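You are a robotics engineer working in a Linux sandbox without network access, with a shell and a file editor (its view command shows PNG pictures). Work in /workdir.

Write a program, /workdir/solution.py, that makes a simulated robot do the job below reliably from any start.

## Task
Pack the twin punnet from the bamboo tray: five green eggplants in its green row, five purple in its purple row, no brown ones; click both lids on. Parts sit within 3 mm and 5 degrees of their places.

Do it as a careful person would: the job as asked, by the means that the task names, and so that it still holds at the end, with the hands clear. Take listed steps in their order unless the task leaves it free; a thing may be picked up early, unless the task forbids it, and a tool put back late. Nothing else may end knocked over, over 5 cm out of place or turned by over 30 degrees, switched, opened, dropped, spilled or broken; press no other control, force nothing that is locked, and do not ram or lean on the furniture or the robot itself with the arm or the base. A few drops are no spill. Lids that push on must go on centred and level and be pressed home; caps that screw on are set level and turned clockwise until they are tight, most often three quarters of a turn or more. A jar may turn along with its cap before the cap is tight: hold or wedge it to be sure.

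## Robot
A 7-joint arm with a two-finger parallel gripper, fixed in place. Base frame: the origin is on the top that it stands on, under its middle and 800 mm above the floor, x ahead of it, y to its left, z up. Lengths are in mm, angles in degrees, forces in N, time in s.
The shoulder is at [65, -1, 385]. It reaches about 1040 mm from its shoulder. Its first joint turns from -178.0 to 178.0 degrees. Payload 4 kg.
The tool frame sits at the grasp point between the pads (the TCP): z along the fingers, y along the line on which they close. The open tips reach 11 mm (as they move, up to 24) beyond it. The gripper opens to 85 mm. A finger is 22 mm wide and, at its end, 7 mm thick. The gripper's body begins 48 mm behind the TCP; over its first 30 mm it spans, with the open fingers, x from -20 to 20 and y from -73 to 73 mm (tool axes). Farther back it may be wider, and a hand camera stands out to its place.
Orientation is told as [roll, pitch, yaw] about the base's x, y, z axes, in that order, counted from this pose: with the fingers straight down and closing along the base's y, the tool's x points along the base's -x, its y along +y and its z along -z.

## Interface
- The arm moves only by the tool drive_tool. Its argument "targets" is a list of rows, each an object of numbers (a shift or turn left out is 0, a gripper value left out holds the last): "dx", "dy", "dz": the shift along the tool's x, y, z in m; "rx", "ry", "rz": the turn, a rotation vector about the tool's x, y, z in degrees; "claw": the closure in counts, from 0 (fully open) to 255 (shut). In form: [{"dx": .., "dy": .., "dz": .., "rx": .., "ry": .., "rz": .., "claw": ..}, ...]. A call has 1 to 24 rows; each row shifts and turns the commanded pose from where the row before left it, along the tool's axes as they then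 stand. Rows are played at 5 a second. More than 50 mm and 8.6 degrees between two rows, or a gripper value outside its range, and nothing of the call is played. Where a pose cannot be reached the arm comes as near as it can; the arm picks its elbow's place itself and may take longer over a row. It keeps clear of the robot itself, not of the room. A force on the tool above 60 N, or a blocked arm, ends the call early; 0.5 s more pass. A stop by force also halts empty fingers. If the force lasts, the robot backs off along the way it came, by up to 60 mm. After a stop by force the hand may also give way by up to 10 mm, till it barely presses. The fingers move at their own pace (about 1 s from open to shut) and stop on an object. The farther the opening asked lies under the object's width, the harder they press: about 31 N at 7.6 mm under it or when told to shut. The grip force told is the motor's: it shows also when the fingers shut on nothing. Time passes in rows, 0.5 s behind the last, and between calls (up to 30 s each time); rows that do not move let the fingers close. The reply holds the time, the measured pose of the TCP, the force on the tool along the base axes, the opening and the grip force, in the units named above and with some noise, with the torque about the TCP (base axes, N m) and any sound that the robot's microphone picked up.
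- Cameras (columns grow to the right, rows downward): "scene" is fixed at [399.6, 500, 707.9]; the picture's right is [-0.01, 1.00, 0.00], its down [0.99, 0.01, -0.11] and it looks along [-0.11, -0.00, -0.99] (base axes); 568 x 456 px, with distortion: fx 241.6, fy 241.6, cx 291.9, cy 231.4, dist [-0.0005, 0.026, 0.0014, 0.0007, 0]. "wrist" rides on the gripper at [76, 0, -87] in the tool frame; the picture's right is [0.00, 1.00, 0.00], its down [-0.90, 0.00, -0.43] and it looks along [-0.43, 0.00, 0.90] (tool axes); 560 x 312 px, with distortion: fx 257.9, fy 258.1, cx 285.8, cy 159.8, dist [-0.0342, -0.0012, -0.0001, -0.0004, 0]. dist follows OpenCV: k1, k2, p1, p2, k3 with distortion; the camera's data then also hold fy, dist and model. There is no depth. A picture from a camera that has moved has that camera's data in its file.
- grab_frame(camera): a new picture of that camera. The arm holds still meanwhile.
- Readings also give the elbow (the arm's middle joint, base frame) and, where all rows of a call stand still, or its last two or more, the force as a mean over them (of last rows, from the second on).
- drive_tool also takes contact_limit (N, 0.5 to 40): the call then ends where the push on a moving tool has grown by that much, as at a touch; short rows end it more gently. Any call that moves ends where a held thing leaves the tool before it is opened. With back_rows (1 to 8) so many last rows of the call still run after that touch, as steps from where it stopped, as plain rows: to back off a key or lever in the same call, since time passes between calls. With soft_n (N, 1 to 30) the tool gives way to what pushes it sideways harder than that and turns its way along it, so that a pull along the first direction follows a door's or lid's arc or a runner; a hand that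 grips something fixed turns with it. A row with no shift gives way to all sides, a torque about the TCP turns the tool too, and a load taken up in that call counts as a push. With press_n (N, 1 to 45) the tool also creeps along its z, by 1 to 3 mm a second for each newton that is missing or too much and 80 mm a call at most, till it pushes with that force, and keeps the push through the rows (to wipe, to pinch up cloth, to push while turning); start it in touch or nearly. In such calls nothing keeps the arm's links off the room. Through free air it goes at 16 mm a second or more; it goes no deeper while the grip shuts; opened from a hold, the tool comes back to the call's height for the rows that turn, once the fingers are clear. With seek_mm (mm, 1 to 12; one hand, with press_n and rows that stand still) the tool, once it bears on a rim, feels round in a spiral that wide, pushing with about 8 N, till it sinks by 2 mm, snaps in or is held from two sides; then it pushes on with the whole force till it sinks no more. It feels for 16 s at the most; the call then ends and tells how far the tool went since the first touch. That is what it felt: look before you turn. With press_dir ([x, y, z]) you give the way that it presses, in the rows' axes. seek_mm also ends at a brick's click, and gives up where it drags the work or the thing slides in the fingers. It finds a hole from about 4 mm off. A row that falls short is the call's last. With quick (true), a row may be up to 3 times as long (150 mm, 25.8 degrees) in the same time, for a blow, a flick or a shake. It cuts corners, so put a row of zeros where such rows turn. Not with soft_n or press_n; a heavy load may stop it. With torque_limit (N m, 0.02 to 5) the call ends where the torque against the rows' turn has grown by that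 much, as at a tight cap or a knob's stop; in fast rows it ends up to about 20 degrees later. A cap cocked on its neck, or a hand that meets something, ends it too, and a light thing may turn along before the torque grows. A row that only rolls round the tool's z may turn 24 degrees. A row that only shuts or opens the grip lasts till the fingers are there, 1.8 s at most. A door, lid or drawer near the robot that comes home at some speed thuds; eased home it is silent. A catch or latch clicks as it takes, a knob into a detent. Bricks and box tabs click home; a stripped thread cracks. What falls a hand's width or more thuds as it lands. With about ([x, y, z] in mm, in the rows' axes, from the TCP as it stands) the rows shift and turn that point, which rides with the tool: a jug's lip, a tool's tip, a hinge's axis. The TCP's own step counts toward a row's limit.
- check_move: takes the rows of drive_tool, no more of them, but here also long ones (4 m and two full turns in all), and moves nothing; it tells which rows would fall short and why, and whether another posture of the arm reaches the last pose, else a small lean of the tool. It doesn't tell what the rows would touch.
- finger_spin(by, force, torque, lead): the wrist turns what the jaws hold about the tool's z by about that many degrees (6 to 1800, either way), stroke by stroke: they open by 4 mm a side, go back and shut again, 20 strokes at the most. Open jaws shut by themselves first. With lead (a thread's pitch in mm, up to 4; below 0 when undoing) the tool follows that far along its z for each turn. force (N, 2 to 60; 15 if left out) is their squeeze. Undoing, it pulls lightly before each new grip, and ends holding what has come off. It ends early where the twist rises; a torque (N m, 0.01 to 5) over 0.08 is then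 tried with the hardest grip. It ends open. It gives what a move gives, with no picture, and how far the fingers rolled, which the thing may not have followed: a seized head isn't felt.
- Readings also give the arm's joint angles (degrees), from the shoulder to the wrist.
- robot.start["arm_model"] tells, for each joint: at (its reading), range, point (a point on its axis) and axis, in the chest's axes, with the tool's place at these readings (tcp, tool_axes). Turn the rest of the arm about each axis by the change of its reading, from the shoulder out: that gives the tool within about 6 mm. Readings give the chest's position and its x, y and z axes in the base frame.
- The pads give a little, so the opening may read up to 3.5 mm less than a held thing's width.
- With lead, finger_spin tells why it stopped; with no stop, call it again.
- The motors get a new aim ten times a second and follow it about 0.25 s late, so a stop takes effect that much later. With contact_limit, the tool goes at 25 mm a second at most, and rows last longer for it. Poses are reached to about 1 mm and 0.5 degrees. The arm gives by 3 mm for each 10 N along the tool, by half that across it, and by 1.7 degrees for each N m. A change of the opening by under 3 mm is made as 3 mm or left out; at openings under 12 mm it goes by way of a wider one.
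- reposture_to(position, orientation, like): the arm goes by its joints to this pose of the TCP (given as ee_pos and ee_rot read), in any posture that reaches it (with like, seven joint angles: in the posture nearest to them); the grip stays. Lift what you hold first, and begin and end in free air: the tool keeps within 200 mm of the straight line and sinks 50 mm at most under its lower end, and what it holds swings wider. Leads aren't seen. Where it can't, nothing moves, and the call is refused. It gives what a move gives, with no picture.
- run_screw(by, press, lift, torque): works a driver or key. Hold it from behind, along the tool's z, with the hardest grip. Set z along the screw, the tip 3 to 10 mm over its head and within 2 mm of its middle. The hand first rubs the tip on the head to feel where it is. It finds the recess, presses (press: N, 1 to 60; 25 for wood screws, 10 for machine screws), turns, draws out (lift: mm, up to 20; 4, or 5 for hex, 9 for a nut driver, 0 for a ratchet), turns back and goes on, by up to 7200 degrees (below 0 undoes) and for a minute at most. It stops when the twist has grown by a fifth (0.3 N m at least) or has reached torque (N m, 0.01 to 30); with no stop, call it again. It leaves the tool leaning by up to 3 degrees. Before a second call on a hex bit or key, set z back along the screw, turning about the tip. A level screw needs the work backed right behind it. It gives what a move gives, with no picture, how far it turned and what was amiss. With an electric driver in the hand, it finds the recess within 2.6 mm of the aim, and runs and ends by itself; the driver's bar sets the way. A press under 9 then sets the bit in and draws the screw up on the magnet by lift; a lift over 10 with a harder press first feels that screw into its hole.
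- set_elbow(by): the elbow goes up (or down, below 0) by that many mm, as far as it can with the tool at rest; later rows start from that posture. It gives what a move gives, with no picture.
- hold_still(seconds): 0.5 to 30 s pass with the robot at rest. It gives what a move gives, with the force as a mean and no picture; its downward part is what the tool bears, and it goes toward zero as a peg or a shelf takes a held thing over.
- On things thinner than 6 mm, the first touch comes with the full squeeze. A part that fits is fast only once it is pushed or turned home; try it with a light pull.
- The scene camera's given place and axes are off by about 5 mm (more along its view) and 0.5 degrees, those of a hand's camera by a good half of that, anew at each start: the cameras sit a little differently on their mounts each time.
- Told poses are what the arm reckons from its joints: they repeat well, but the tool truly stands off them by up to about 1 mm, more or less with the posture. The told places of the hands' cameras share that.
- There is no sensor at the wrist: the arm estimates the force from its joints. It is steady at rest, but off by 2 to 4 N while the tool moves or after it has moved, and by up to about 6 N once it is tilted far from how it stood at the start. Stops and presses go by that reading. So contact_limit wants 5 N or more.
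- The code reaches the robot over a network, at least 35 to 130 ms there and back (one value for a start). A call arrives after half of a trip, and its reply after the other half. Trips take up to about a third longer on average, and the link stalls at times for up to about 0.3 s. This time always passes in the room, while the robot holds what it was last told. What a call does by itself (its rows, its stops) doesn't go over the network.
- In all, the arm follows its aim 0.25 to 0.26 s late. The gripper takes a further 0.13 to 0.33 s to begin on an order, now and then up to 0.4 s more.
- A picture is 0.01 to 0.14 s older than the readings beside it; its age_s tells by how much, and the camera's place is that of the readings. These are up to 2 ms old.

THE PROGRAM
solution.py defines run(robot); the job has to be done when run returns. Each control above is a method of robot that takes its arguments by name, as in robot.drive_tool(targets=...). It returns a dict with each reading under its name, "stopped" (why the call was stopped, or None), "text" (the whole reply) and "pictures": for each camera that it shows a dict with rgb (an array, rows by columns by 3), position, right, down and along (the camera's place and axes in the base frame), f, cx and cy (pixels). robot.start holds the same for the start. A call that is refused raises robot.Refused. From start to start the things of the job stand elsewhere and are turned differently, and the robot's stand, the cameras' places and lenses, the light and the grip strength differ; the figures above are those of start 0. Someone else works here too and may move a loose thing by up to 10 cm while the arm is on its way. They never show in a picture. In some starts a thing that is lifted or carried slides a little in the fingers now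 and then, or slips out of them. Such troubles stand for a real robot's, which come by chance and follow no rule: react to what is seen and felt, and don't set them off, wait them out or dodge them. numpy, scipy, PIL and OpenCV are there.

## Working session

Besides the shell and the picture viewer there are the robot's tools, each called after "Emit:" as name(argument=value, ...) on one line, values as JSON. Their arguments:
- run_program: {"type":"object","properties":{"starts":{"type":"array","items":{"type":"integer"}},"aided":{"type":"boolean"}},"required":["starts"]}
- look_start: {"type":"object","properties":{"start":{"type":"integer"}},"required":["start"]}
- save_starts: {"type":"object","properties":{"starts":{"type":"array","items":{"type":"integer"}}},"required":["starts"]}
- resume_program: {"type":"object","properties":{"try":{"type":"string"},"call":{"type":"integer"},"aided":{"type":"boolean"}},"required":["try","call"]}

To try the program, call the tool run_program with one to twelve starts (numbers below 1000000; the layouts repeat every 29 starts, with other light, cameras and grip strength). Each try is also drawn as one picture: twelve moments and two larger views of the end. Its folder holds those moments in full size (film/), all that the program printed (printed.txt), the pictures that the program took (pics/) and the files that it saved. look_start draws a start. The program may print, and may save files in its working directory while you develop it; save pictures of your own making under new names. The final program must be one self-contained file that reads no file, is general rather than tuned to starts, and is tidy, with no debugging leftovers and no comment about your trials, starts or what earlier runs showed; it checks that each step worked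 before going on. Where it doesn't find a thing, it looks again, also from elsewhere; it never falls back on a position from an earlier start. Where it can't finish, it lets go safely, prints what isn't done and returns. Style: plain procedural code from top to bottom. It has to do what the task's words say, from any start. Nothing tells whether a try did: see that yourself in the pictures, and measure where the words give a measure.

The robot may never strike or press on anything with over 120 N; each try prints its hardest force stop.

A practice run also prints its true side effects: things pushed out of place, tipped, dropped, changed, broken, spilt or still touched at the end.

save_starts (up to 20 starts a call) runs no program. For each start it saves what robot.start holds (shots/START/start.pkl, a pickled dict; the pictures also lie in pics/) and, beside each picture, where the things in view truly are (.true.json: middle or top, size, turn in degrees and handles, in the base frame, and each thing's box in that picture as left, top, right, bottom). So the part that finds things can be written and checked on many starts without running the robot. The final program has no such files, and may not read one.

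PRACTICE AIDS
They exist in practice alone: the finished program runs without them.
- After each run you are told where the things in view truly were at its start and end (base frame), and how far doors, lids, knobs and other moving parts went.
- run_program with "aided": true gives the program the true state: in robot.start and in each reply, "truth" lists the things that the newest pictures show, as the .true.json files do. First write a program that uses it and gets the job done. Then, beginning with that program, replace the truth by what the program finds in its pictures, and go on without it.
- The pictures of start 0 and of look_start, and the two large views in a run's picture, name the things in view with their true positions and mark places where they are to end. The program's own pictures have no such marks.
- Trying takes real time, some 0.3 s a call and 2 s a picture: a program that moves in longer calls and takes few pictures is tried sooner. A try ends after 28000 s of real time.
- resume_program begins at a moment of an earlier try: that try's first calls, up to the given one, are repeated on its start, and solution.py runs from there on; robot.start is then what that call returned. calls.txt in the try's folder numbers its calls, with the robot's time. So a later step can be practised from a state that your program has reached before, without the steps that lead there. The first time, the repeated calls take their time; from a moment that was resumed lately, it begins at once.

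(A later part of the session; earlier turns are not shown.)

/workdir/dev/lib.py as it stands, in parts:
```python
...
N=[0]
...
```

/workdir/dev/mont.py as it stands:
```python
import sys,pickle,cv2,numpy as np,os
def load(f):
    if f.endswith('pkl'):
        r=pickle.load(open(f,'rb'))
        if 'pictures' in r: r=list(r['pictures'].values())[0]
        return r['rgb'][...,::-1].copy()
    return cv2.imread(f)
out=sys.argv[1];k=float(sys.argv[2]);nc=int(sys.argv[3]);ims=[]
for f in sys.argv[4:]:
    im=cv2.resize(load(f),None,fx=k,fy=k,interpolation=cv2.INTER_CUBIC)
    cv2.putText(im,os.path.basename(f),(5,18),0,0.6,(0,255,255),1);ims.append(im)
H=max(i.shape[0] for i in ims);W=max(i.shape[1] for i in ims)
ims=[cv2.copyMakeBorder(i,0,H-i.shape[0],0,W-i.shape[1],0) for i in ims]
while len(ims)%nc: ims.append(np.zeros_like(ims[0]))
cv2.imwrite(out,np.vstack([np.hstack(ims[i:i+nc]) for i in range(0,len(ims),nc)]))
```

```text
down [476. 577.  42.] err [-1.3 -0.8  5.5] [ 0.1 -1.4 -0. ] t 60.5 F [-0.7, -0.7, 0.5] w 46.4 0.0 []
grip 28 32.4 12.0 [-0.8, -0.8, 0.3] [474.6, 576.1, 47.1] None
lift [476. 577. 100.] err [-0.6 -1.1  4.6] [ 0.2 -1.  -0. ] t 64.0 F [-0.5, 0.8, -1.3] w 32.4 12.4 []
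go [327.  411.1 100. ] err [ 0.17 -1.83  2.6 ] [ 0.3 -0.9 -0.1] t 65.8 F [0.7, 1.2, -0.8] w 32.4 11.5 []
go [327.  411.1  62. ] err [-0.33 -0.13  1.5 ] [-0.1 -0.5 -0.1] t 67.2 F [0.4, -0.7, 0.4] w 32.4 12.5 []
STOP stopped in row 4: the force on the tool changed by as much as was asked; the commanded pose now lies on the row's line, as far along as the tool got
go [327.  411.1  47. ] err [-0.73 -0.73  7.  ] [-0.2 -0.4 -0.1] t 69.6 F [0.2, 0.3, 0.7] w 32.4 11.6 []
grip 38 37.6 0.1 [0.5, 0.5, 0.2] [326.3, 410.5, 53.9] None
grip 46 45.6 0.1 [0.4, 0.5, 0.2] [326.3, 410.4, 53.9] None
up [327.  411.1  85. ] err [-0.43 -1.13 -0.1 ] [-0.2 -0.4 -0.1] t 73.3 F [0.8, -0.5, -0.5] w 45.6 0.0 []
go [327.  411.1 100. ] err [-0.23  0.07  0.6 ] [-0.1 -0.4 -0.1] t 75.1 F [0.0, 1.8, -1.1] w 45.6 0.0 []
go [472.4 500.6 100. ] err [-0.66 -0.24 -0.6 ] [-0.3 -0.6  0. ] t 76.5 F [-0.4, 0.0, -0.2] w 48.4 0.2 []
go [437. 536.  75.] err [-0.2  0.  -0.4] [0.1 0.2 0. ] t 78.3 F [0.4, 0.4, -0.9] w 48.4 0.0 []
go [553.4 500.6 100. ] err [ 0.04 -0.74  0.  ] [-0.  -0.2  0.1] t 80.4 F [-0.2, -0.4, 0.0] w 48.4 0.1 []
go [518. 536.  75.] err [-0.3  0.1  0.3] [0.2 0.1 0. ] t 82.4 F [-1.1, 1.6, 0.4] w 48.4 0.0 []
go [306.1 235.5 267.9] err [ 0.75  0.57 -0.92] [ 0.1 -0.1  0.5] t 86.7 F [-1.0, 2.0, -0.1] w 85.2 0.0 []
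go [300.8 324.8 289.9] err [ 0.09 -1.11 -0.48] [0.1 0.1 0. ] t 91.3 F [0.1, 0.1, -0.2] w 85.2 0.1 []

start 25: the program ran to its end; ended at 93 s after 85 calls; force stops 0; side effects: none; picture: runs/010_start25/film.png
truly, at the start (base frame, mm): trimmed eggplant middle [509.0, 579.0, 24.0], turned 10.0 degrees; trimmed eggplant middle [469.0, 541.0, 24.0], turned 150.0 degrees; trimmed eggplant middle [429.0, 501.0, 24.0], turned -25.0 degrees; trimmed eggplant middle [510.0, 499.0, 24.0], turned 44.0 degrees; trimmed eggplant middle [468.0, 459.0, 24.0], turned 36.0 degrees; trimmed eggplant middle [596.0, 493.0, 24.0], turned -105.0 degrees; trimmed eggplant middle [552.0, 456.0, 24.0], turned -52.0 degrees; trimmed eggplant middle [508.0, 412.0, 24.0], turned 122.0 degrees; trimmed eggplant middle [589.0, 413.0, 24.0], turned -165.0 degrees; trimmed eggplant middle [548.0, 374.0, 24.0], turned -139.0 degrees; punnet lid middle [282.0, 254.0, 21.0], turned -133.0 degrees; punnet lid middle [197.0, 159.0, 21.0], turned -109.0 degrees; scale bowl middle [658.0, -134.0, 212.0], turned -135.0 degrees; twin punnet middle [379.0, 332.0, 18.0], turned -135.0 degrees; zero screw middle [600.0, -192.0, 110.0], turned to 0.0 degrees (shut -150.0, open 150.0); dial scale middle [657.0, -134.0, 83.0], turned -135.0 degrees
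truly, at the end (base frame, mm): trimmed eggplant middle [461.0, 293.0, 31.0], turned 11.0 degrees; trimmed eggplant middle [327.0, 340.0, 31.0], turned 150.0 degrees; trimmed eggplant middle [429.0, 501.0, 24.0], turned -25.0 degrees; trimmed eggplant middle [510.0, 499.0, 24.0], turned 44.0 degrees; trimmed eggplant middle [468.0, 459.0, 24.0], turned 36.0 degrees; trimmed eggplant middle [596.0, 493.0, 24.0], turned -105.0 degrees; trimmed eggplant middle [552.0, 456.0, 24.0], turned -52.0 degrees; trimmed eggplant middle [508.0, 412.0, 24.0], turned 122.0 degrees; trimmed eggplant middle [589.0, 413.0, 24.0], turned -165.0 degrees; trimmed eggplant middle [548.0, 374.0, 24.0], turned -139.0 degrees; punnet lid middle [282.0, 254.0, 21.0], turned -133.0 degrees; punnet lid middle [197.0, 159.0, 21.0], turned -109.0 degrees; twin punnet middle [379.0, 332.0, 18.0], turned -135.0 degrees; bamboo tray middle [530.0, 475.0, 8.0], turned -136.0 degrees
truly, parts that move: zero screw turns from -150 (shut) to 150 (open) degrees: 0 at the start, 0 to 0 on the way, 0 at the end
 32.8 12.5 [-0.5, -0.5, 5.3] [509.2, 579.0, 42.8] None
lift [509. 579. 100.] err [-0.3  0.  -0.7] [-0.2  0.   0. ] t 41.5 F [0.5, -1.3, 0.7] w 32.8 11.6 []
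go [461.  293.8 100. ] err [ 1.08  0.38 -0.5 ] [-0.   0.1 -0.1] t 44.7 F [0.9, -1.4, 3.0] w 32.8 11.9 []
go [461.  293.8  62. ] err [-0.22  0.78  0.3 ] [0.  0.1 0. ] t 46.6 F [1.3, -1.3, 1.7] w 32.8 11.7 []
go [461.  293.8  47. ] err [-0.02  0.38  2.5 ] [0.  0.1 0. ] t 48.8 F [-1.9, -2.4, 5.6] w 32.8 12.4 []
grip 38 38.0 0.0 [-1.3, -1.4, 0.6] [460.9, 294.3, 49.4] None
grip 46 46.0 0.2 [-1.3, -1.4, 0.6] [460.9, 294.3, 49.4] None
up [461.  293.8  85. ] err [-0.12  0.08  0.2 ] [0.  0.1 0. ] t 53.5 F [-0.6, -1.2, 0.4] w 46.0 0.3 []
go [461.  293.8 100. ] err [0.48 0.38 0.7 ] [0.  0.1 0. ] t 55.1 F [-1.0, 0.3, -0.1] w 46.0 0.0 []
go [504.4 505.6 100. ] err [ 1.24 -1.04  1.  ] [ 0.1 -0.1 -0.1] t 57.5 F [-0.1, -1.2, 0.0] w 46.0 0.1 []
go [469. 541.  75.] err [ 0.5  0.  -0.9] [-0.   0.1 -0.1] t 60.0 F [0.5, -1.3, 2.1] w 46.0 0.0 []
down [469. 541.  42.] err [-0.8 -0.3 -0.2] [ 0.1 -0.1 -0. ] t 62.0 F [0.0, -0.7, 1.6] w 46.0 0.0 []
grip 28 32.8 12.3 [0.0, -0.2, 2.9] [468.6, 540.9, 42.1] None
lift [469. 541. 100.] err [-0.4  0.2  0.2] [ 0.1 -0.1 -0. ] t 65.1 F [-0.1, -2.2, 1.6] w 32.8 12.2 []
go [327.  340.1 100. ] err [ 0.17 -0.13  0.6 ] [ 0.2 -0.1 -0.1] t 66.9 F [-0.6, -0.5, 2.4] w 32.8 11.6 []
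go [327.  340.1  62. ] err [-0.03  0.47  0.1 ] [ 0.1 -0.   0. ] t 68.1 F [0.2, 0.4, 3.5] w 32.8 12.3 []
go [327.  340.1  47. ] err [0.27 0.57 2.1 ] [ 0.1 -0.   0. ] t 70.3 F [-0.4, -2.1, 7.3] w 32.8 12.4 []
grip 38 38.0 0.1 [0.6, -1.1, 1.8] [327.3, 340.7, 49.0] None
grip 46 46.0 0.0 [0.6, -1.1, 1.8] [327.3, 340.6, 48.9] None
up [327.  340.1  85. ] err [ 0.37 -0.23  0.4 ] [ 0.2 -0.1 -0. ] t 74.2 F [-0.2, -2.0, 1.3] w 46.0 0.0 []
go [327.  340.1 100. ] err [0.67 0.07 0.  ] [ 0.2 -0.1 -0.1] t 75.8 F [0.9, -1.7, 1.1] w 46.0 0.1 []
go [464.4 465.6 100. ] err [-0.96  0.16 -1.1 ] [-0.4 -0.3  0.1] t 77.3 F [0.4, 0.1, 2.8] w 46.0 0.1 []
go [429. 501.  75.] err [ 0.6  0.3 -0.5] [-0.1  0.   0. ] t 79.1 F [0.1, -1.7, 1.9] w 46.0 0.1 []
go [545.4 463.6 100. ] err [-0.36  0.06 -0.7 ] [-0.2 -0.5  0.1] t 81.1 F [1.6, -0.9, 1.7] w 46.0 0.1 []
go [510. 499.  75.] err [ 0.4  0.1 -0.7] [0.1 0.3 0. ] t 82.9 F [1.4, 0.2, -0.2] w 46.0 0.0 []
go [306.1 164.5 267.9] err [1.25 0.27 0.28] [-0.1  0.   0.2] t 87.1 F [0.1, -0.2, 0.2] w 85.2 0.1 []
go [300.8 253.8 289.9] err [-0.41 -0.21  0.02] [-0.2 -0.2 -0.1] t 91.7 F [-0.2, -2.0, 0.9] w 85.2 0.1 []

start 26: the program ran to its end; ended at 96 s after 85 calls; force stops 0; side effects: none; picture: runs/010_start26/film.png
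truly, at the start (base frame, mm): trimmed eggplant middle [491.0, 603.0, 24.0], turned 2.0 degrees; trimmed eggplant middle [445.0, 571.0, 24.0], turned 142.0 degrees; trimmed eggplant middle [400.0, 537.0, 24.0], turned -33.0 degrees; trimmed eggplant middle [481.0, 524.0, 24.0], turned 36.0 degrees; trimmed eggplant middle [434.0, 491.0, 24.0], turned 28.0 degrees; trimmed eggplant middle [564.0, 506.0, 24.0], turned -113.0 degrees; trimmed eggplant middle [516.0, 475.0, 24.0], turned -60.0 degrees; trimmed eggplant middle [466.0, 438.0, 24.0], turned 114.0 degrees; trimmed eggplant middle [547.0, 428.0, 24.0], turned -173.0 degrees; trimmed eggplant middle [501.0, 395.0, 24.0], turned -147.0 degrees; punnet lid middle [297.0, 223.0, 21.0], turned -125.0 degrees; punnet lid middle [130.0, 216.0, 21.0], turned 36.0 degrees; twin punnet middle [344.0, 368.0, 18.0], turned -135.0 degrees; bamboo tray middle [497.0, 498.0, 8.0], turned -144.0 degrees; spoiled eggplant middle [529.0, 557.0, 24.0], turned 135.0 degrees; spoiled eggplant middle [595.0, 460.0, 24.0], turned 164.0 degrees
truly, at the end (base frame, mm): trimmed eggplant middle [421.0, 331.0, 31.0], turned 4.0 degrees; trimmed eggplant middle [292.0, 376.0, 31.0], turned 142.0 degrees; trimmed eggplant middle [400.0, 537.0, 24.0], turned -33.0 degrees; trimmed eggplant middle [481.0, 524.0, 24.0], turned 36.0 degrees; trimmed eggplant middle [434.0, 491.0, 24.0], turned 28.0 degrees; trimmed eggplant middle [564.0, 506.0, 24.0], turned -113.0 degrees; trimmed eggplant middle [516.0, 475.0, 24.0], turned -60.0 degrees; trimmed eggplant middle [466.0, 438.0, 24.0], turned 114.0 degrees; trimmed eggplant middle [547.0, 428.0, 24.0], turned -173.0 degrees; trimmed eggplant middle [501.0, 395.0, 24.0], turned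 -147.0 degrees; punnet lid middle [297.0, 223.0, 21.0], turned -125.0 degrees; punnet lid middle [130.0, 216.0, 21.0], turned 36.0 degrees; twin punnet middle [343.0, 368.0, 18.0], turned -135.0 degrees; bamboo tray middle [497.0, 498.0, 8.0], turned -144.0 degrees
3.22  2.3 ] [ 0.1 -0.1 -0. ] t 49.7 F [0.9, 0.3, -0.5] w 31.5 9.5 []
STOP stopped in row 4: the force on the tool changed by as much as was asked; the commanded pose now lies on the row's line, as far along as the tool got
go [426.  329.8  47. ] err [ 4.58 -3.92  7.4 ] [0.  0.1 0. ] t 52.3 F [1.3, -2.6, 0.2] w 31.5 9.7 []
grip 38 37.5 0.2 [-0.2, -1.1, 0.3] [428.8, 327.2, 54.2] None
grip 46 46.0 0.1 [-0.1, -1.0, 0.1] [428.8, 327.2, 54.1] None
up [426.  329.8  85. ] err [ 1.98 -2.02 -0.2 ] [0. 0. 0.] t 56.4 F [-1.2, -0.2, -2.1] w 46.0 0.1 []
go [426.  329.8 100. ] err [ 1.28 -1.12  0.2 ] [0.1 0.1 0.1] t 58.3 F [1.2, -0.5, -0.5] w 45.5 0.0 []
go [480.4 535.6 100. ] err [ 1.44 -1.64 -1.2 ] [-0.2  0.1 -0. ] t 60.0 F [0.0, -0.2, -0.9] w 45.5 0.0 []
go [445. 571.  75.] err [ 0.7 -1.3 -1.5] [-0.1  0.2 -0. ] t 61.9 F [0.0, -0.6, 0.1] w 45.5 0.1 []
down [445. 571.  42.] err [0.4 0.1 0.1] [0.  0.1 0. ] t 64.1 F [-1.0, -1.5, 2.2] w 45.5 0.1 []
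grip 28 32.9 12.7 [-1.0, -1.0, 0.7] [445.4, 570.1, 42.3] None
lift [445. 571. 100.] err [ 0.6 -0.6  0.2] [0. 0. 0.] t 67.4 F [-1.0, -1.0, -1.3] w 32.9 12.5 []
go [292.  376.1 100. ] err [ 0.07 -0.63  0.1 ] [0.  0.  0.1] t 69.5 F [1.1, 1.9, -1.0] w 32.9 13.5 []
go [292.  376.1  62. ] err [ 0.87 -0.33  0.3 ] [0.  0.1 0.1] t 70.7 F [1.3, -1.0, -0.9] w 32.9 12.7 []
STOP stopped in row 4: the force on the tool changed by as much as was asked; the commanded pose now lies on the row's line, as far along as the tool got
go [292.  376.1  47. ] err [-0.13  0.07  2.  ] [0.  0.  0.1] t 73.3 F [0.3, -1.4, 1.3] w 32.9 12.1 []
grip 38 38.0 0.1 [0.3, -1.3, 1.0] [291.9, 376.2, 48.9] None
grip 46 46.0 0.0 [0.3, -1.3, 1.0] [291.9, 376.2, 48.8] None
up [292.  376.1  85. ] err [ 0.47 -0.03 -0.2 ] [ 0.1 -0.   0.1] t 77.4 F [-1.2, -0.3, -1.1] w 46.0 0.0 []
go [292.  376.1 100. ] err [-0.03 -0.23  0.1 ] [0.  0.1 0.1] t 79.2 F [-0.7, 0.7, -0.1] w 46.0 0.1 []
go [435.4 501.6 100. ] err [-0.26  0.26 -0.1 ] [-0.3  0.   0.1] t 80.8 F [1.1, -1.4, 0.5] w 46.0 0.1 []
go [400. 537.  75.] err [0.4 0.  0.1] [-0.   0.1 -0.1] t 82.9 F [0.7, 0.1, 1.1] w 46.0 0.0 []
go [516.4 488.6 100. ] err [-0.66 -0.84 -0.3 ] [-0.1 -0.3  0. ] t 85.0 F [-0.1, 0.9, -0.2] w 46.0 0.0 []
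go [481. 524.  75.] err [ 0.2 -0.5 -0.4] [-0.   0.1 -0.1] t 87.0 F [1.6, -1.5, 0.5] w 46.0 0.0 []
go [271.1 200.5 267.9] err [-0.75 -0.23 -1.22] [0.6 0.3 0.1] t 90.7 F [1.7, -1.1, 0.4] w 84.9 0.0 []
go [265.8 289.8 289.9] err [-0.31 -0.01 -0.48] [ 0.1 -0.1 -0.3] t 94.8 F [0.0, -1.8, 0.1] w 84.9 0.0 []
```

```bash
cd /workdir; ls runs
```

```text
002_start1
004_start11
005_start11
005_start2
006_start11
007_start11
008_start11
009_start2
010_start0
010_start10
010_start13
010_start14
010_start17
010_start19
010_start22
010_start25
010_start26
010_start3
010_start7
010_start8
```

```bash
cd /workdir; python3 - <<'E'
import pickle,glob,numpy as np
np.set_printoptions(suppress=True,precision=1)
for s in (0,7,14,17,19,25,26):
    for i in (0,1):
        o=[]
        for n in ('grip','held','placed'):
            r=pickle.load(open(glob.glob(f'runs/010_start{s}/*_{n}{i}.pkl')[0],'rb'));p,R=r['ee']
            T=r['truth'];T=T['things'] if isinstance(T,dict) else T
            E=[t for t in T if 'eggplant' in t['name']]
            t=min(E,key=lambda t:np.linalg.norm(np.array(t['centre'])-p))
            o.append(f"{n} {R.T@(np.array(t['centre'])-p)} tilt {t['tilt']} yaw {t['yaw']} w {r['width']}")
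        print(s,i,' | '.join(o))
E
grep -B8 -A3 'STOP' runs/010_start26/printed.txt | cut -c1-150 | head -14;  grep -m1 -A6 'go \[528' runs/010_start3/printed.txt | cut -c1-150
cd runs; python3 ../dev/mont.py ../dev/a.png 1.0 3 010_start{0,3,7,8,10,13,14,17,19,22,25,26}/*_tray.pkl
```

```text
0 0 grip [ 0.4 -0.1 18.4] tilt 3 yaw 18.0 w 32.4 | held [ 0.5  0.1 18.2] tilt 3 yaw 18.0 w 32.4 | placed [ 0.7  0.7 54.6] tilt 3 yaw 18.0 w 45.6
0 1 grip [-0.7  0.4 18.5] tilt 3 yaw 158.0 w 32.9 | held [-1.1  0.3 18.3] tilt 2 yaw 158.0 w 32.9 | placed [ 0.3 -0.3 53.7] tilt 3 yaw 158.0 w 46.1
7 0 grip [ 0.  -0.2 17.6] tilt 3 yaw 14.0 w 32.7 | held [-0.  0. 17.] tilt 3 yaw 14.0 w 32.7 | placed [-0.4  0.2 54.5] tilt 3 yaw 14.0 w 45.9
7 1 grip [-0.1  0.2 17.7] tilt 3 yaw 154.0 w 33.3 | held [-0.7  0.6 17.5] tilt 3 yaw 154.0 w 33.3 | placed [ 0.7  0.5 53.8] tilt 3 yaw 153.0 w 45.9
14 0 grip [ 0.3 -1.  18.1] tilt 4 yaw -36.0 w 32.8 | held [-0.6 -0.6 18.2] tilt 4 yaw -36.0 w 32.8 | placed [-0.2 -0.2 53.7] tilt 3 yaw -36.0 w 45.5
14 1 grip [-0.1 -0.1 18.2] tilt 4 yaw 103.0 w 32.8 | held [-0.4 -0.  18. ] tilt 4 yaw 103.0 w 32.8 | placed [ 0.5 -0.3 54.2] tilt 3 yaw 103.0 w 45.5
17 0 grip [-0.2 -0.2 17.9] tilt 4 yaw 11.0 w 32.3 | held [ 2.9 -0.4 17.1] tilt 2 yaw 10.0 w 32.3 | placed [ 2.6  0.8 54.3] tilt 3 yaw 11.0 w 45.5
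17 1 grip [-0.7  0.4 18. ] tilt 4 yaw 150.0 w 32.3 | held [ 2.4  0.6 20.8] tilt 4 yaw 153.0 w 32.3 | placed [ 2.8 -0.3 53.9] tilt 3 yaw 153.0 w 46.5
19 0 grip [ 0.2  0.3 17.9] tilt 3 yaw 15.0 w 32.8 | held [-0.3 -0.4 18. ] tilt 2 yaw 15.0 w 32.8 | placed [-0.  -0.6 53.7] tilt 3 yaw 15.0 w 46.0
19 1 grip [-0.2  0.2 18.3] tilt 3 yaw 155.0 w 33.3 | held [ 0.5  0.2 18.1] tilt 3 yaw 155.0 w 33.3 | placed [-0.2 -0.6 53.5] tilt 3 yaw 155.0 w 46.0
25 0 grip [-0.5 -0.8 18.8] tilt 3 yaw 11.0 w 32.8 | held [-0.5 -0.1 18.8] tilt 3 yaw 11.0 w 32.8 | placed [-0.2  0.3 53.7] tilt 3 yaw 11.0 w 46.0
25 1 grip [-0.2  0.3 18.1] tilt 3 yaw 150.0 w 32.8 | held [-0.2 -0.5 18.3] tilt 3 yaw 150.0 w 32.8 | placed [ 0.3 -0.2 54. ] tilt 3 yaw 150.0 w 46.0
26 0 grip [12.6 -0.9 23.1] tilt 4 yaw 3.0 w 31.5 | held [11.6  0.  22.2] tilt 5 yaw 3.0 w 31.5 | placed [ 7.1 -2.7 53.4] tilt 16 yaw 4.0 w 46.0
26 1 grip [ 0.2 -0.4 18.3] tilt 3 yaw 142.0 w 32.9 | held [ 0.5 -0.6 18.2] tilt 3 yaw 142.0 w 32.9 | placed [ 0.1 -0.2 53.9] tilt 3 yaw 142.0 w 46.0
go [531.4 463.4 248. ] err [-0.2  -0.05  0.  ] [-0.4 -0.   0. ] t 32.5 F [1.1, -2.7, -0.5] w 85.1 0.0 []
go [526.4 567.6 100. ] err [-0.26 -0.14 -0.3 ] [-0.1  0.   0. ] t 35.6 F [-0.3, -1.9, 0.7] w 47.1 0.1 []
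go [491. 603.  75.] err [ 10.8 -13.2   8.4] [0.4 0.3 0. ] t 37.5 F [-0.4, 0.1, -0.5] w 47.1 0.0 []
down [491. 603.  42.] err [  7.5 -10.7   5.7] [ 0.5 -0.1 -0.1] t 40.1 F [0.0, 0.6, 0.1] w 47.1 0.1 []
grip 28 31.5 10.1 [-0.2, 0.6, 0.8] [498.4, 592.5, 48.1] None
lift [491. 603. 100.] err [ 4.3 -7.4  3.5] [ 0.6  0.1 -0.1] t 44.4 F [0.4, 0.3, -1.2] w 31.5 9.6 []
go [426.  329.8 100. ] err [ 4.08 -3.52  2.2 ] [ 0.1 -0.1 -0. ] t 47.7 F [0.6, 1.1, -0.5] w 31.5 9.0 []
go [426.  329.8  62. ] err [ 3.18 -3.22  2.3 ] [ 0.1 -0.1 -0. ] t 49.7 F [0.9, 0.3, -0.5] w 31.5 9.5 []
STOP stopped in row 4: the force on the tool changed by as much as was asked; the commanded pose now lies on the row's line, as far along as the tool 
go [426.  329.8  47. ] err [ 4.58 -3.92  7.4 ] [0.  0.1 0. ] t 52.3 F [1.3, -2.6, 0.2] w 31.5 9.7 []
grip 38 37.5 0.2 [-0.2, -1.1, 0.3] [428.8, 327.2, 54.2] None
grip 46 46.0 0.1 [-0.1, -1.0, 0.1] [428.8, 327.2, 54.1] None
--
go [426.  329.8 100. ] err [ 1.28 -1.12  0.2 ] [0.1 0.1 0.1] t 58.3 F [1.2, -0.5, -0.5] w 45.5 0.0 []
go [528. 597.  75.] err [  9.4 -29.9  23.8] [ 1.  -2.9 -0.1] t 38.7 F [-0.2, 0.1, 0.3] w 47.2 0.1 []
down [528. 597.  42.] err [  4.4 -24.2  29.7] [ 1.2 -2.4 -0.1] t 41.6 F [-0.4, 0.1, 0.1] w 47.2 0.1 []
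grip 28 28.4 0.0 [-0.4, 0.1, 0.0] [532.5, 572.8, 71.7] None
lift [528. 597. 100.] err [  3.5 -21.7   4.1] [ 1.5 -2.  -0.1] t 44.3 F [0.8, -0.4, -0.6] w 28.4 0.0 []
go [496.  329.8 100. ] err [  0.48 -15.22  -5.1 ] [ 1.5 -1.6 -0.1] t 46.9 F [0.2, 0.4, 0.7] w 28.4 0.1 []
go [496.  329.8  62. ] err [ 0.68 -9.32 -3.5 ] [ 0.8 -1.3 -0.2] t 48.1 F [1.1, -0.8, 0.9] w 28.4 0.0 []
STOP stopped in row 4: the force on the tool changed by as much as was asked; the commanded pose now lies on the row's line, as far along as the tool 
```

View /workdir/dev/a.png

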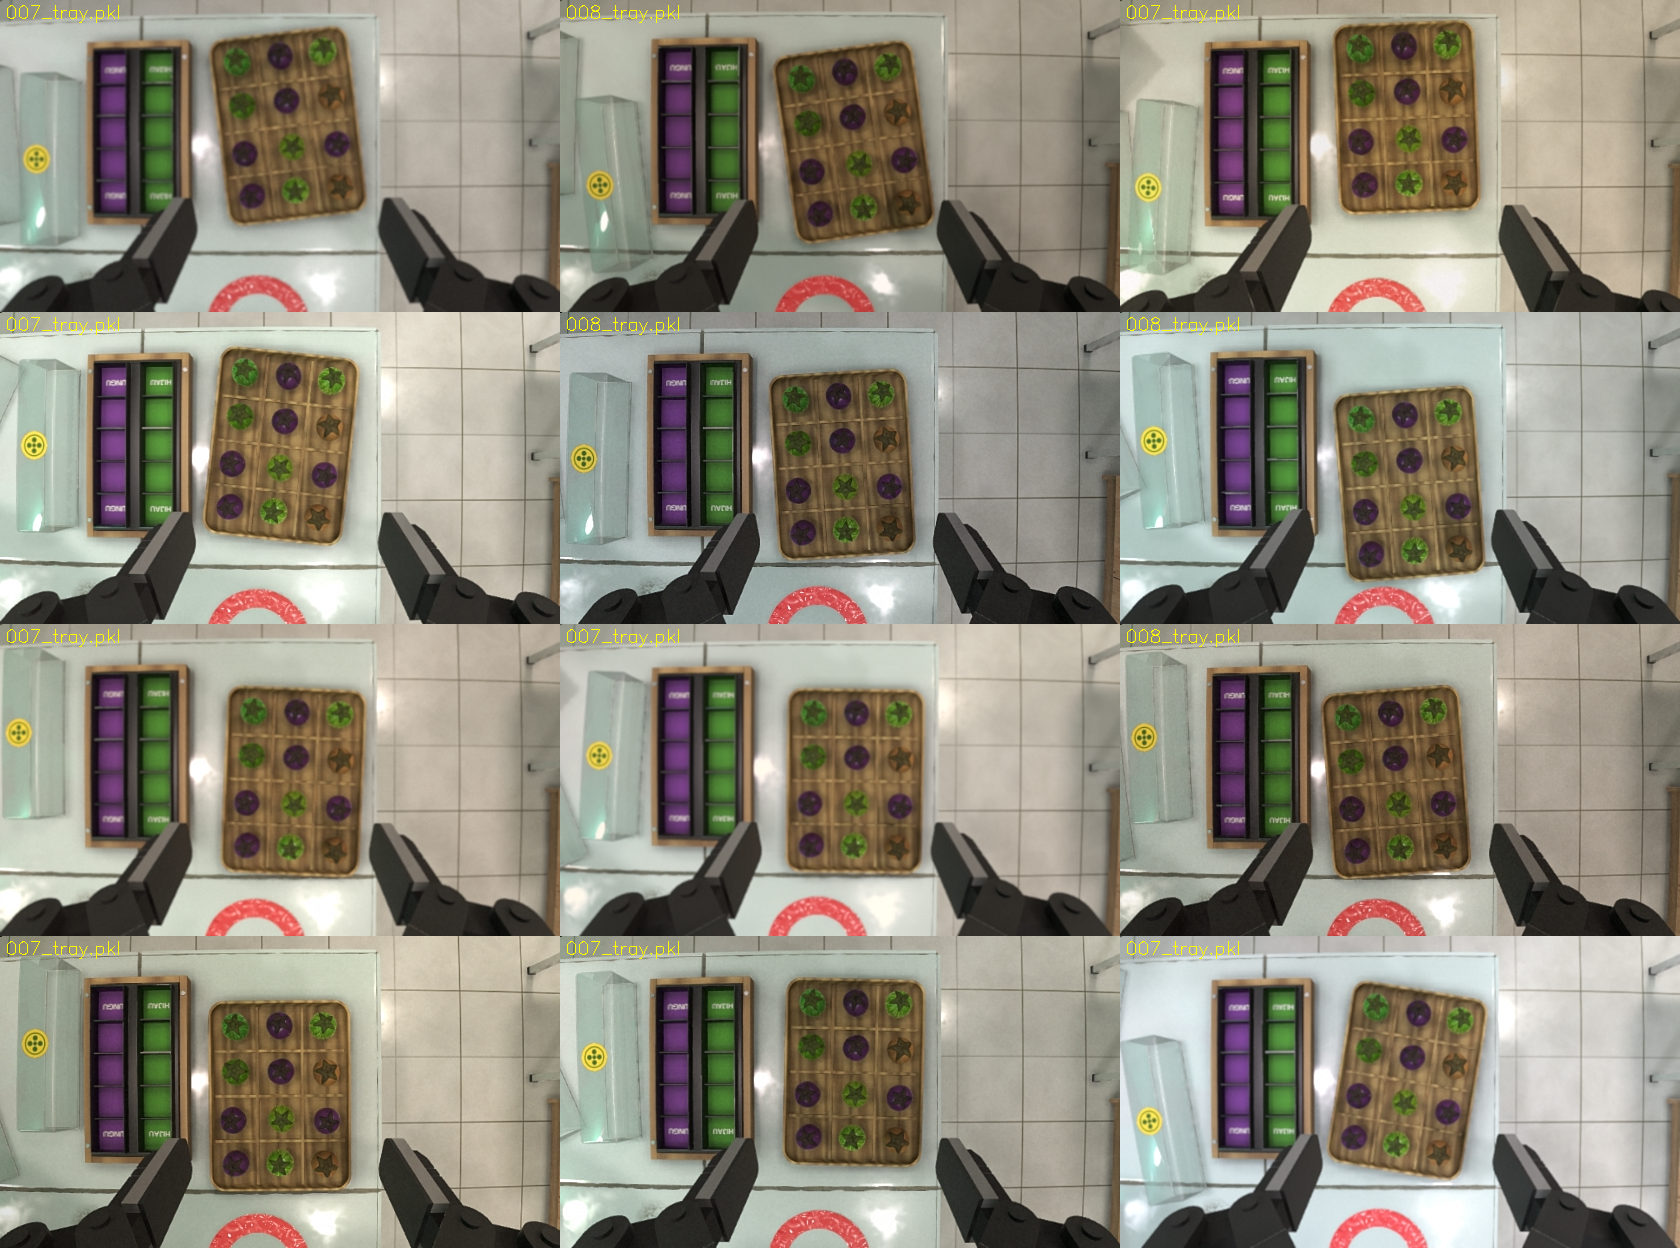

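```bash
cd /workdir; cat > dev/p1.py <<'E'
"""Pack the twin punnet with five green and five purple eggplants and click both lids on.

Lengths are in mm, angles in degrees, forces in N. The table top is z = 0. In the punnet's
own frame x points across the rows, toward the green one, and y runs along them.
"""
from types import SimpleNamespace

import cv2
import numpy as np
from scipy.ndimage import gaussian_filter1d, map_coordinates
from scipy.optimize import least_squares, minimize
from scipy.spatial.transform import Rotation

UP = np.array([0.0, 0.0, 1.0])
GREEN, PURPLE = 1, -1
COLOUR_NAME = {GREEN: "green", PURPLE: "purple"}

# The hand.
FINGERS_DOWN = np.diag([-1.0, 1.0, -1.0])
CAMERA_PLACE = np.array([76.0, 0.0, -86.5])
CAMERA_SLANT = 25.5
TIP_REACH = 22.7
FINGER_HALF_WIDTH = 11.0
WRIST_LENGTH = 309.5
SHOULDER = np.array([60.0, 0.0, 385.0])
WRIST_NEAREST, WRIST_FARTHEST = 250.0, 718.0
OPEN = 85.0
OPEN_FINGERS_IN_PICTURE = (
    [(163, 192), (196, 192), (198, 240), (165, 312), (0, 312), (0, 285), (105, 258)],
    [(375, 192), (408, 192), (465, 258), (560, 285), (560, 312), (405, 312), (372, 240)])

# The punnet and the wooden frame that holds it.
FRAME_OUTER, FRAME_INNER, FRAME_TOP = (70.2, 123.8), (60.6, 114.8), 15.2
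ROW_OFFSET, CELL_PITCH, COLLAR_TOP = 31.0, 42.5, 26.0

# An eggplant: its radius and the height of its body's middle where it can stand.
EGG_RADIUS = 17.0
EGG_ON_TABLE, EGG_ON_TRAY, EGG_IN_CELL = 17.0, 21.5, 28.5

# A lid, with the sticker in the middle of its top.
LID_HALF_WIDTH, LID_HALF_LENGTH, LID_HEIGHT, LID_SEATED_TOP = 26.5, 111.5, 41.0, 59.0
STICKER_RADIUS = 18.2


# ---------------------------------------------------------------- geometry

def turn(axis, degrees):
    return Rotation.from_euler(axis, degrees, degrees=True).as_matrix()


def spin(vector):
    return Rotation.from_rotvec(vector, degrees=True).as_matrix()


def wrap(angle, period=360.0):
    return (angle + period / 2) % period - period / 2


def unit(vector):
    return vector / np.linalg.norm(vector, axis=-1, keepdims=True)


def at_height(point, z):
    return np.array([point[0], point[1], z], float)


def apart(a, b):
    return float(np.hypot(a[0] - b[0], a[1] - b[1]))


def bearing(point):
    """The direction of a point as seen from the shoulder."""
    return np.degrees(np.arctan2(point[1] - SHOULDER[1], point[0] - SHOULDER[0]))


def placed(pose, points):
    """Points of a thing that stands at pose = (x, y, yaw), in the base frame."""
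    return np.asarray(points, float) @ turn("z", pose[2]).T + at_height(pose, 0.0)


def relative(pose, points):
    """Points of the base frame, in the frame of a thing at pose = (x, y, yaw)."""
    return (np.asarray(points, float) - at_height(pose, 0.0)) @ turn("z", pose[2])


def grid(xs, ys, z=0.0):
    x, y = np.meshgrid(xs, ys)
    return np.stack([x, y, np.full(x.shape, float(z))], -1)


# ---------------------------------------------------------------- cameras

def make_view(picture, mount=np.zeros(6), fingers_open=False):
    """A picture with its camera, corrected by the mount's shift and turn."""
    u, _, v = np.linalg.svd(np.array([picture["right"], picture["down"], picture["along"]]).T)
    rgb = np.asarray(picture["rgb"], np.float32)
    free = np.ones(rgb.shape[:2], np.uint8)
    if fingers_open:
        cv2.fillPoly(free, [np.array(outline) for outline in OPEN_FINGERS_IN_PICTURE], 0)
        free = cv2.erode(free, np.ones((21, 21), np.uint8))
    lens = np.array([[picture["f"], 0, picture["cx"]],
                     [0, picture.get("fy", picture["f"]), picture["cy"]], [0, 0, 1.0]])
    view = SimpleNamespace(rgb=rgb, free=free.astype(np.float32), lens=lens,
                           dist=np.array(picture.get("dist", np.zeros(5)), float),
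                           told_axes=u @ v, told_place=np.array(picture["position"], float))
    return remount(view, mount)


def remount(view, mount):
    view.axes = view.told_axes @ spin(mount[3:])
    view.place = view.told_place + view.told_axes @ mount[:3]
    return view


def project(view, points):
    """Pixels of points; what lies behind or far beside the camera comes out off the picture."""
    q = (points - view.place) @ view.axes
    depth = np.maximum(q[..., 2], 1e-3)
    x, y = np.clip(q[..., 0] / depth, -2, 2), np.clip(q[..., 1] / depth, -2, 2)
    k1, k2, p1, p2, k3 = view.dist
    r2 = x * x + y * y
    gain = np.maximum(1 + r2 * (k1 + r2 * (k2 + r2 * k3)), 0.7)
    bent = np.stack([x * gain + 2 * p1 * x * y + p2 * (r2 + 2 * x * x),
                     y * gain + p1 * (r2 + 2 * y * y) + 2 * p2 * x * y], -1)
    return bent * view.lens.diagonal()[:2] + view.lens[:2, 2]


def ray_of(view, pixel):
    flat = cv2.undistortPoints(np.array([[pixel]], float), view.lens, view.dist).ravel()
    return unit(view.axes @ [flat[0], flat[1], 1.0])


def on_level(origin, ray, z):
    return origin + ray * (z - origin[2]) / min(ray[2], -1e-3)


def sample(image, pixels, outside=0.0):
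    return map_coordinates(image, [pixels[..., 1], pixels[..., 0]], order=1, cval=outside)


def tints(view, blur=0.8):
    """How green, how purple and how yellow each pixel is, whatever its brightness."""
    r, g, b = np.log(cv2.GaussianBlur(view.rgb, (0, 0), blur) + 14.0).transpose(2, 0, 1)
    return {GREEN: np.minimum(g - r, g - b),
            PURPLE: np.minimum(b - g, r - g + 0.15),
            "yellow": np.minimum(r, g) - b - 2 * np.abs(r - g - 0.08)}


def peak_offset(values, index):
    """Where between the samples the peak at index lies, row by row."""
    rows = np.arange(len(values))
    a, b, c = values[rows, index - 1], values[rows, index], values[rows, index + 1]
    return np.clip(0.5 * (a - c) / np.minimum(a - 2 * b + c, -1e-9), -1, 1)


# ---------------------------------------------------------------- seeing the punnet

def spot_punnet(view, centre, radius, cell=5.0):
    """The punnet's rough pose from its green and purple floors, and how well they match."""
    tint = tints(view)
    green, purple = (np.clip((tint[c] - 0.08) / 0.2, 0, 1) for c in (GREEN, PURPLE))
    span = np.arange(-radius, radius + 1, cell)
    ground = grid(centre[0] + span, centre[1] + span, 19.0)
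    pixels = project(view, ground)
    maps = [sample(image, pixels) for image in (green, purple)]
    patch = grid(*[np.arange(-140, 141, cell)] * 2)
    best_score, best = -1.0, None
    for yaw in range(0, 360, 6):
        local = relative((0, 0, yaw), patch)
        scores = []
        for colour, image in zip((GREEN, PURPLE), maps):
            across, along = np.abs(local[..., 0] - colour * ROW_OFFSET), np.abs(local[..., 1])
            bar = (across < 17) & (along < 102)
            rim = (across < 45) & (along < 130) & ~((across < 26) & (along < 110))
            scores.append(cv2.filter2D(image, -1, bar / bar.sum() - rim / rim.sum()))
        score = np.minimum(*scores)
        if score.max() > best_score:
            best_score = float(score.max())
            best = np.r_[ground.reshape(-1, 3)[score.argmax(), :2], yaw]

    floor = grid(np.linspace(-21, 21, 15), np.linspace(-106, 106, 40), 19.0)

    def mismatch(pose):
        return -sum(sample(image, project(view, placed(pose, floor + [c * ROW_OFFSET, 0, 0]))).mean()
                    for c, image in ((GREEN, green), (PURPLE, purple)))

    simplex = np.vstack([best, best + 3 * np.eye(3)])
    pose = minimize(mismatch, best, method="Nelder-Mead",
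                    options=dict(initial_simplex=simplex, xatol=0.1, fatol=1e-4)).x
    return pose, best_score


def frame_outline():
    """Points on the edges of the frame's top, their outward normals, and which are inner."""
    points, normals, inner = [], [], []
    for is_inner, (half_x, half_y) in enumerate((FRAME_OUTER, FRAME_INNER)):
        for side in (-1, 1):
            for y in np.linspace(6 - half_y, half_y - 6, 40):
                points.append((side * half_x, y, FRAME_TOP))
                normals.append((side, 0, 0))
            for x in np.linspace(6 - half_x, half_x - 6, 22):
                points.append((x, side * half_y, FRAME_TOP))
                normals.append((0, side, 0))
        inner += [bool(is_inner)] * (len(points) - len(inner))
    return np.array(points), np.array(normals, float), np.array(inner)


def frame_edges(view, pose, reach):
    """The frame's edges within reach pixels of where pose puts them."""
    points, normals, inner = frame_outline()
    world = placed(pose, points)
    outward = normals @ turn("z", pose[2]).T
    pixels = project(view, world)
    along = unit(project(view, world + np.cross(outward, UP)) - pixels + 1e-9)
    across = np.stack([along[:, 1], -along[:, 0]], 1)
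    across *= np.sign(((project(view, world + outward) - pixels) * across).sum(1))[:, None]
    steps = np.arange(-reach - 3, reach + 3.01, 0.25)
    lines = pixels[:, None] + steps[None, :, None] * across[:, None]

    def rise(channel):
        profile = sum(sample(view.rgb[..., channel], lines + side * along[:, None])
                      for side in (-1.5, 0, 1.5)) / 3
        return 4 * gaussian_filter1d(profile, 3, axis=1, order=1)[:, 12:-12]

    slope = np.where(inner[:, None], rise(0), rise(2))
    index = slope.argmax(1)
    inside = np.clip(index, 1, slope.shape[1] - 2)
    shift = steps[12:-12][inside] + 0.25 * peak_offset(slope, inside)
    sight = view.place - world
    facing = (sight * outward).sum(1) / sight[:, 2]
    good = (index == inside) & (slope.max(1) > 6) & (sample(view.free, lines).min(1) > 0.99)
    good &= np.where(inner, facing > -0.25, facing < -0.03)
    return points[good], (pixels + shift[:, None] * across)[good], across[good]


def fit_frame(views, pose):
    """The frame's pose and the hand camera's mount error, from views of several sides."""
    guess = np.r_[np.zeros(6), pose]
    for reach in (8, 5, 3, 2, 2):
        edges = [frame_edges(remount(view, guess[:6]), guess[6:], reach) for view in views]

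        def misses(x):
            out = [((project(remount(view, x[:6]), placed(x[6:], points)) - pixels) * across).sum(1)
                   for view, (points, pixels, across) in zip(views, edges)]
            return np.concatenate(out + [x[:3] / 8, x[3:6]])

        guess = least_squares(misses, guess, loss="cauchy", f_scale=max(0.4, reach / 6)).x
    support = np.mean([np.mean(np.abs(misses(guess)) < 0.7) * len(e[0]) for e in edges])
    return guess[6:], guess[:6], support


# ---------------------------------------------------------------- seeing eggplants

def outline_egg(view, middle, colour, slack, tint=None):
    """Fit a ball's outline within slack mm of middle.

    Returns the ray through the ball's middle, its angular radius and the share of
    the outline that shows. The calyx hides parts of it, so the fit is by vote.
    """
    tint = (tint or tints(view))[colour]
    image = np.clip(tint, -0.1, 0.35) if colour == GREEN else np.clip(tint, -0.3, 0.35)
    distance = np.linalg.norm(middle - view.place)
    ahead = (middle - view.place) / distance
    right = unit(np.cross(view.axes[:, 1], ahead))
    plane = np.array([right, np.cross(ahead, right)])
    angles = np.radians(np.arange(0, 360, 5))
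    spokes = np.stack([np.cos(angles), np.sin(angles)], 1)
    edge = max(1.0, 1.2 * distance / view.lens[0, 0])

    def value(flat):
        return sample(image, project(view, middle + flat @ plane), np.nan)

    def fall(flat):
        return np.nan_to_num(value(flat - edge * spokes) - value(flat + edge * spokes))

    shifts = grid(*[np.arange(-slack, slack + 0.1, 1.0)] * 2)[..., :2].reshape(-1, 2)
    radii = EGG_RADIUS * np.array([0.92, 0.97, 1.02, 1.07])
    votes = [np.clip(fall(shifts[:, None] + radius * spokes), -0.05, 0.2).mean(1) for radius in radii]
    size, index = np.unravel_index(np.argmax(votes), (len(radii), len(shifts)))
    circle = np.r_[shifts[index], radii[size]]
    steps = np.arange(-2.5, 2.51, 0.25)
    for _ in range(2):
        falls = fall(circle[:2] + (circle[2] + steps)[:, None, None] * spokes).T
        falls = gaussian_filter1d(falls, 1.5, axis=1, mode="nearest")
        index = falls.argmax(1)
        inside = np.clip(index, 1, len(steps) - 2)
        good = (index == inside) & (falls.max(1) > 0.08)
        if good.sum() < 8:
            return ahead, EGG_RADIUS / distance, 0.0
        rim = circle[:2] + (circle[2] + steps[inside] + 0.25 * peak_offset(falls, inside))[:, None] * spokes

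        def misses(c):
            return np.r_[np.linalg.norm(rim[good] - c[:2], axis=1) - c[2], 0.7 * (c[2] - EGG_RADIUS)]

        circle = least_squares(misses, circle, loss="cauchy", f_scale=0.6).x
    share = np.sum(np.abs(misses(circle)[:-1]) < 1.0) / len(spokes)
    return unit(middle + circle[:2] @ plane - view.place), circle[2] / distance, share


def spot_eggs(view, centre, radius, z=EGG_ON_TRAY):
    """The green and purple eggplants in view within radius of centre."""
    tint = tints(view)
    span = np.arange(-radius, radius + 1, 2.0)
    ground = grid(centre[0] + span, centre[1] + span, z)
    pixels = project(view, ground)
    reach = np.linalg.norm(grid(*[np.arange(-28, 29, 2.0)] * 2), axis=-1)
    body, rim = reach < EGG_RADIUS + 1, (reach > EGG_RADIUS + 4) & (reach < 28)
    eggs = []
    for colour in (GREEN, PURPLE):
        image = sample(np.clip((tint[colour] - 0.08) / 0.15, 0, 1), pixels)
        score = cv2.filter2D(image, -1, body / body.sum() - rim / rim.sum(),
                             borderType=cv2.BORDER_CONSTANT)
        for _ in range(25):
            row, column = np.unravel_index(score.argmax(), score.shape)
            strength = float(score[row, column])
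            if strength < 0.14:
                break
            cv2.circle(score, (int(column), int(row)), 13, 0.0, -1)
            ray, size, share = outline_egg(view, ground[row, column], colour, 7, tint)
            if share > 0.3:
                eggs.append(SimpleNamespace(colour=colour, place=on_level(view.place, ray, z),
                                            share=share, strength=strength, size=size))
    return eggs
E
cat > dev/t1.py <<'E'
import sys,pickle,glob,json,time;sys.path.insert(0,'/workdir/dev')
from p1 import *
np.set_printoptions(suppress=True,precision=1)
def things(r):
    T=r['truth']; return T['things'] if isinstance(T,dict) else T
if 'scene' in sys.argv:
  for s in list(range(29)):
    if s==15: s=44
    r=pickle.load(open(f'shots/{s}/start.pkl','rb'))
    T=[t for t in json.load(open(f'shots/{s}/pics/000_scene.true.json'))['things'] if t['name']=='twin punnet']
    t0=time.time();p,sc=spot_punnet(make_view(r['pictures']['scene']),(60,0),850)
    print(s,p,round(sc,2),[(t['centre'][:2],t['yaw']) for t in T],round(time.time()-t0,1))
if 'cal' in sys.argv:
  out={}
  for s in (0,3,7,8,10,13,14,17,19,22,25,26):
    Rs=[pickle.load(open(f,'rb')) for f in sorted(glob.glob(f'runs/010_start{s}/*_cal*.pkl'))]
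    t=[t for t in things(Rs[1]) if t['name']=='twin punnet'][0]
    V=[make_view(r['pictures']['wrist'],fingers_open=True) for r in Rs]
    t0=time.time();p0,sc=spot_punnet(V[0],t['centre'],150,3.0)
    p,m,sup=fit_frame(V,p0);out[s]=(p,m)
    p2,m2,_=fit_frame([V[i] for i in (0,1,3,4,5)],p0)
    print(s,p0,round(sc,2),p,m,round(sup),t['centre'][:2],p2-p,m2-m,round(time.time()-t0,1))
  pickle.dump(out,open('dev/cal010.pkl','wb'))
E
python3 dev/t1.py scene cal
```

```text
0 [380.9 328.2  45.4] 0.94 [([379.0, 332.0], -135.0)] 0.8
1 [384.6 339.5  45.4] 0.96 [([379.0, 332.0], -135.0)] 0.8
2 [511.2 -34.7   0.1] 0.96 [([503.0, -33.0], 180.0)] 0.8
3 [418.2 369.7  45.2] 0.97 [] 0.8
4 [385.7 335.6  45. ] 0.94 [([379.0, 332.0], -135.0)] 0.8
5 [378.6 323.9  45.7] 0.94 [([379.0, 332.0], -135.0)] 0.8
6 [384.9 328.6  45. ] 0.88 [([379.0, 332.0], -135.0)] 0.8
7 [309.1 261.8  45. ] 0.92 [([308.0, 262.0], -135.0)] 0.8
8 [563.    4.3  -0.5] 0.96 [([553.0, 17.0], 180.0)] 0.8
9 [409.7 360.6  44.8] 0.96 [([414.0, 368.0], -135.0)] 0.8
10 [377.  403.7  45. ] 0.96 [] 0.8
11 [381.  325.3  45. ] 0.96 [([379.0, 332.0], -135.0)] 0.8
12 [380.4 339.8  45.9] 0.97 [([379.0, 332.0], -135.0)] 0.8
13 [409.9 370.9  45.5] 0.94 [] 0.8
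14 [508.1  69.3  -0.4] 0.93 [([503.0, 67.0], -180.0)] 0.8
44 [377.6 333.4  45. ] 0.94 [([379.0, 332.0], -135.0)] 0.8
16 [510.8 -36.5  -0. ] 0.96 [([503.0, -33.0], 180.0)] 0.8
17 [340.1 298.8  45.1] 0.97 [([344.0, 297.0], -135.0)] 0.8
18 [341.  295.1  45.3] 0.92 [([344.0, 297.0], -135.0)] 0.8
19 [388.9 341.1  45.4] 0.95 [] 0.8
20 [387.6 329.6  44.6] 0.93 [([379.0, 332.0], -135.0)] 0.7
21 [505.9  74.4   0. ] 0.95 [([503.0, 67.0], 180.0)] 0.8
22 [378.8 395.5  45. ] 0.94 [([379.0, 403.0], -135.0)] 0.8
23 [500.3  63.9   0.1] 0.97 [([503.0, 67.0], -180.0)] 0.7
24 [386.9 331.4  45.5] 0.96 [([379.0, 332.0], -135.0)] 0.7
25 [377.1 324.4  44.9] 0.97 [([379.0, 332.0], -135.0)] 0.8
26 [352.6 367.8  45. ] 0.96 [([344.0, 368.0], -135.0)] 0.8
27 [379.3 333.9  45.2] 0.97 [([379.0, 332.0], -135.0)] 0.7
28 [377.9 331.7  44.7] 0.97 [([379.0, 332.0], -135.0)] 0.8
0 [377.8 330.6  45. ] 0.95 [378.7 330.9  44.7] [-0.7  2.8  2.1 -0.  -0.1  0.4] 136 [379.0, 332.0] [-0.  -0.   0.4] [ 0.2 -0.   0.  -0.   0.  -0.4] 0.6
3 [415.1 368.2  44.9] 0.94 [414.1 368.2  45.1] [-0.9  1.3  0.8 -0.   0.3 -0.1] 121 [414.0, 368.0] [-0.  0. -0.] [-0.2  0.  -0.   0.   0.   0. ] 0.6
7 [309.8 262.   45.1] 0.91 [309.  262.   44.5] [ 0.3  0.5  6.6  0.1 -0.1  0.5] 135 [308.0, 262.0] [-0.1  0.   0.5] [ 0.1 -0.1 -0.  -0.   0.1 -0.5] 0.7
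8 [552.   16.4  -0.1] 0.95 [552.7  17.4   0.1] [ 0.1  2.3  3.7  0.2 -0.  -0.2] 136 [553.0, 17.0] [-0.   0.1  0.6] [ 0.2 -0.1 -0.  -0.   0.1 -0.6] 0.6
10 [379.9 403.6  45.2] 0.96 [379.6 402.3  44.6] [-0.8  0.  -2.9 -0.1  0.2  0.6] 136 [379.0, 403.0] [ 0.  -0.   0.3] [ 0.2 -0.3  0.  -0.1  0.  -0.3] 0.6
13 [416.6 366.6  45.2] 0.96 [413.6 367.2  46.5] [ 2.2  2.1 -0.1 -0.2  0.2 -1.4] 135 [414.0, 368.0] [ 0.1 -0.  -1.1] [-0.4 -0.2  0.  -0.  -0.2  1.1] 0.7
14 [505.7  66.5  -0.1] 0.94 [503.   67.4   0.4] [ 3.   1.2 -0.4 -0.1  0.  -0.4] 134 [503.0, 67.0] [ 0.  -0.   0.2] [ 0.2 -0.1 -0.1 -0.   0.  -0.3] 0.7
17 [344.3 294.8  44.9] 0.95 [342.6 296.3  45.6] [-0.3  0.8 -6.2 -0.2  0.2 -0.6] 141 [344.0, 297.0] [-0.   0.   0.2] [ 0.1 -0.1 -0.  -0.   0.  -0.2] 0.7
19 [380.7 334.2  45. ] 0.94 [379.5 332.5  45. ] [ 2.4  2.4 -0.7  0.2 -0.   0. ] 135 [379.0, 332.0] [-0.1  0.   0.5] [ 0.2  0.1 -0.   0.   0.1 -0.5] 0.6
22 [379.9 403.9  45.2] 0.92 [379.2 404.   45.2] [ 0.1  2.3  6.8  0.3  0.1 -0.1] 131 [379.0, 403.0] [-0.   0.   0.2] [ 0.1  0.  -0.1 -0.   0.  -0.2] 0.6
25 [379.7 331.5  45.5] 0.96 [380.1 332.9  45.3] [ 0.1 -0.7  0.3 -0.3 -0.2 -0.1] 138 [379.0, 332.0] [-0.1  0.   0.3] [-0.1  0.1 -0.1  0.   0.1 -0.3] 0.7
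26 [343.3 367.7  45. ] 0.96 [344.4 367.4  45.8] [-0.7  0.4 -5.4 -0.4  0.2 -0.7] 135 [344.0, 368.0] [ 0.   0.  -0.2] [-0.1 -0.  -0.1 -0.  -0.   0.2] 0.7
```

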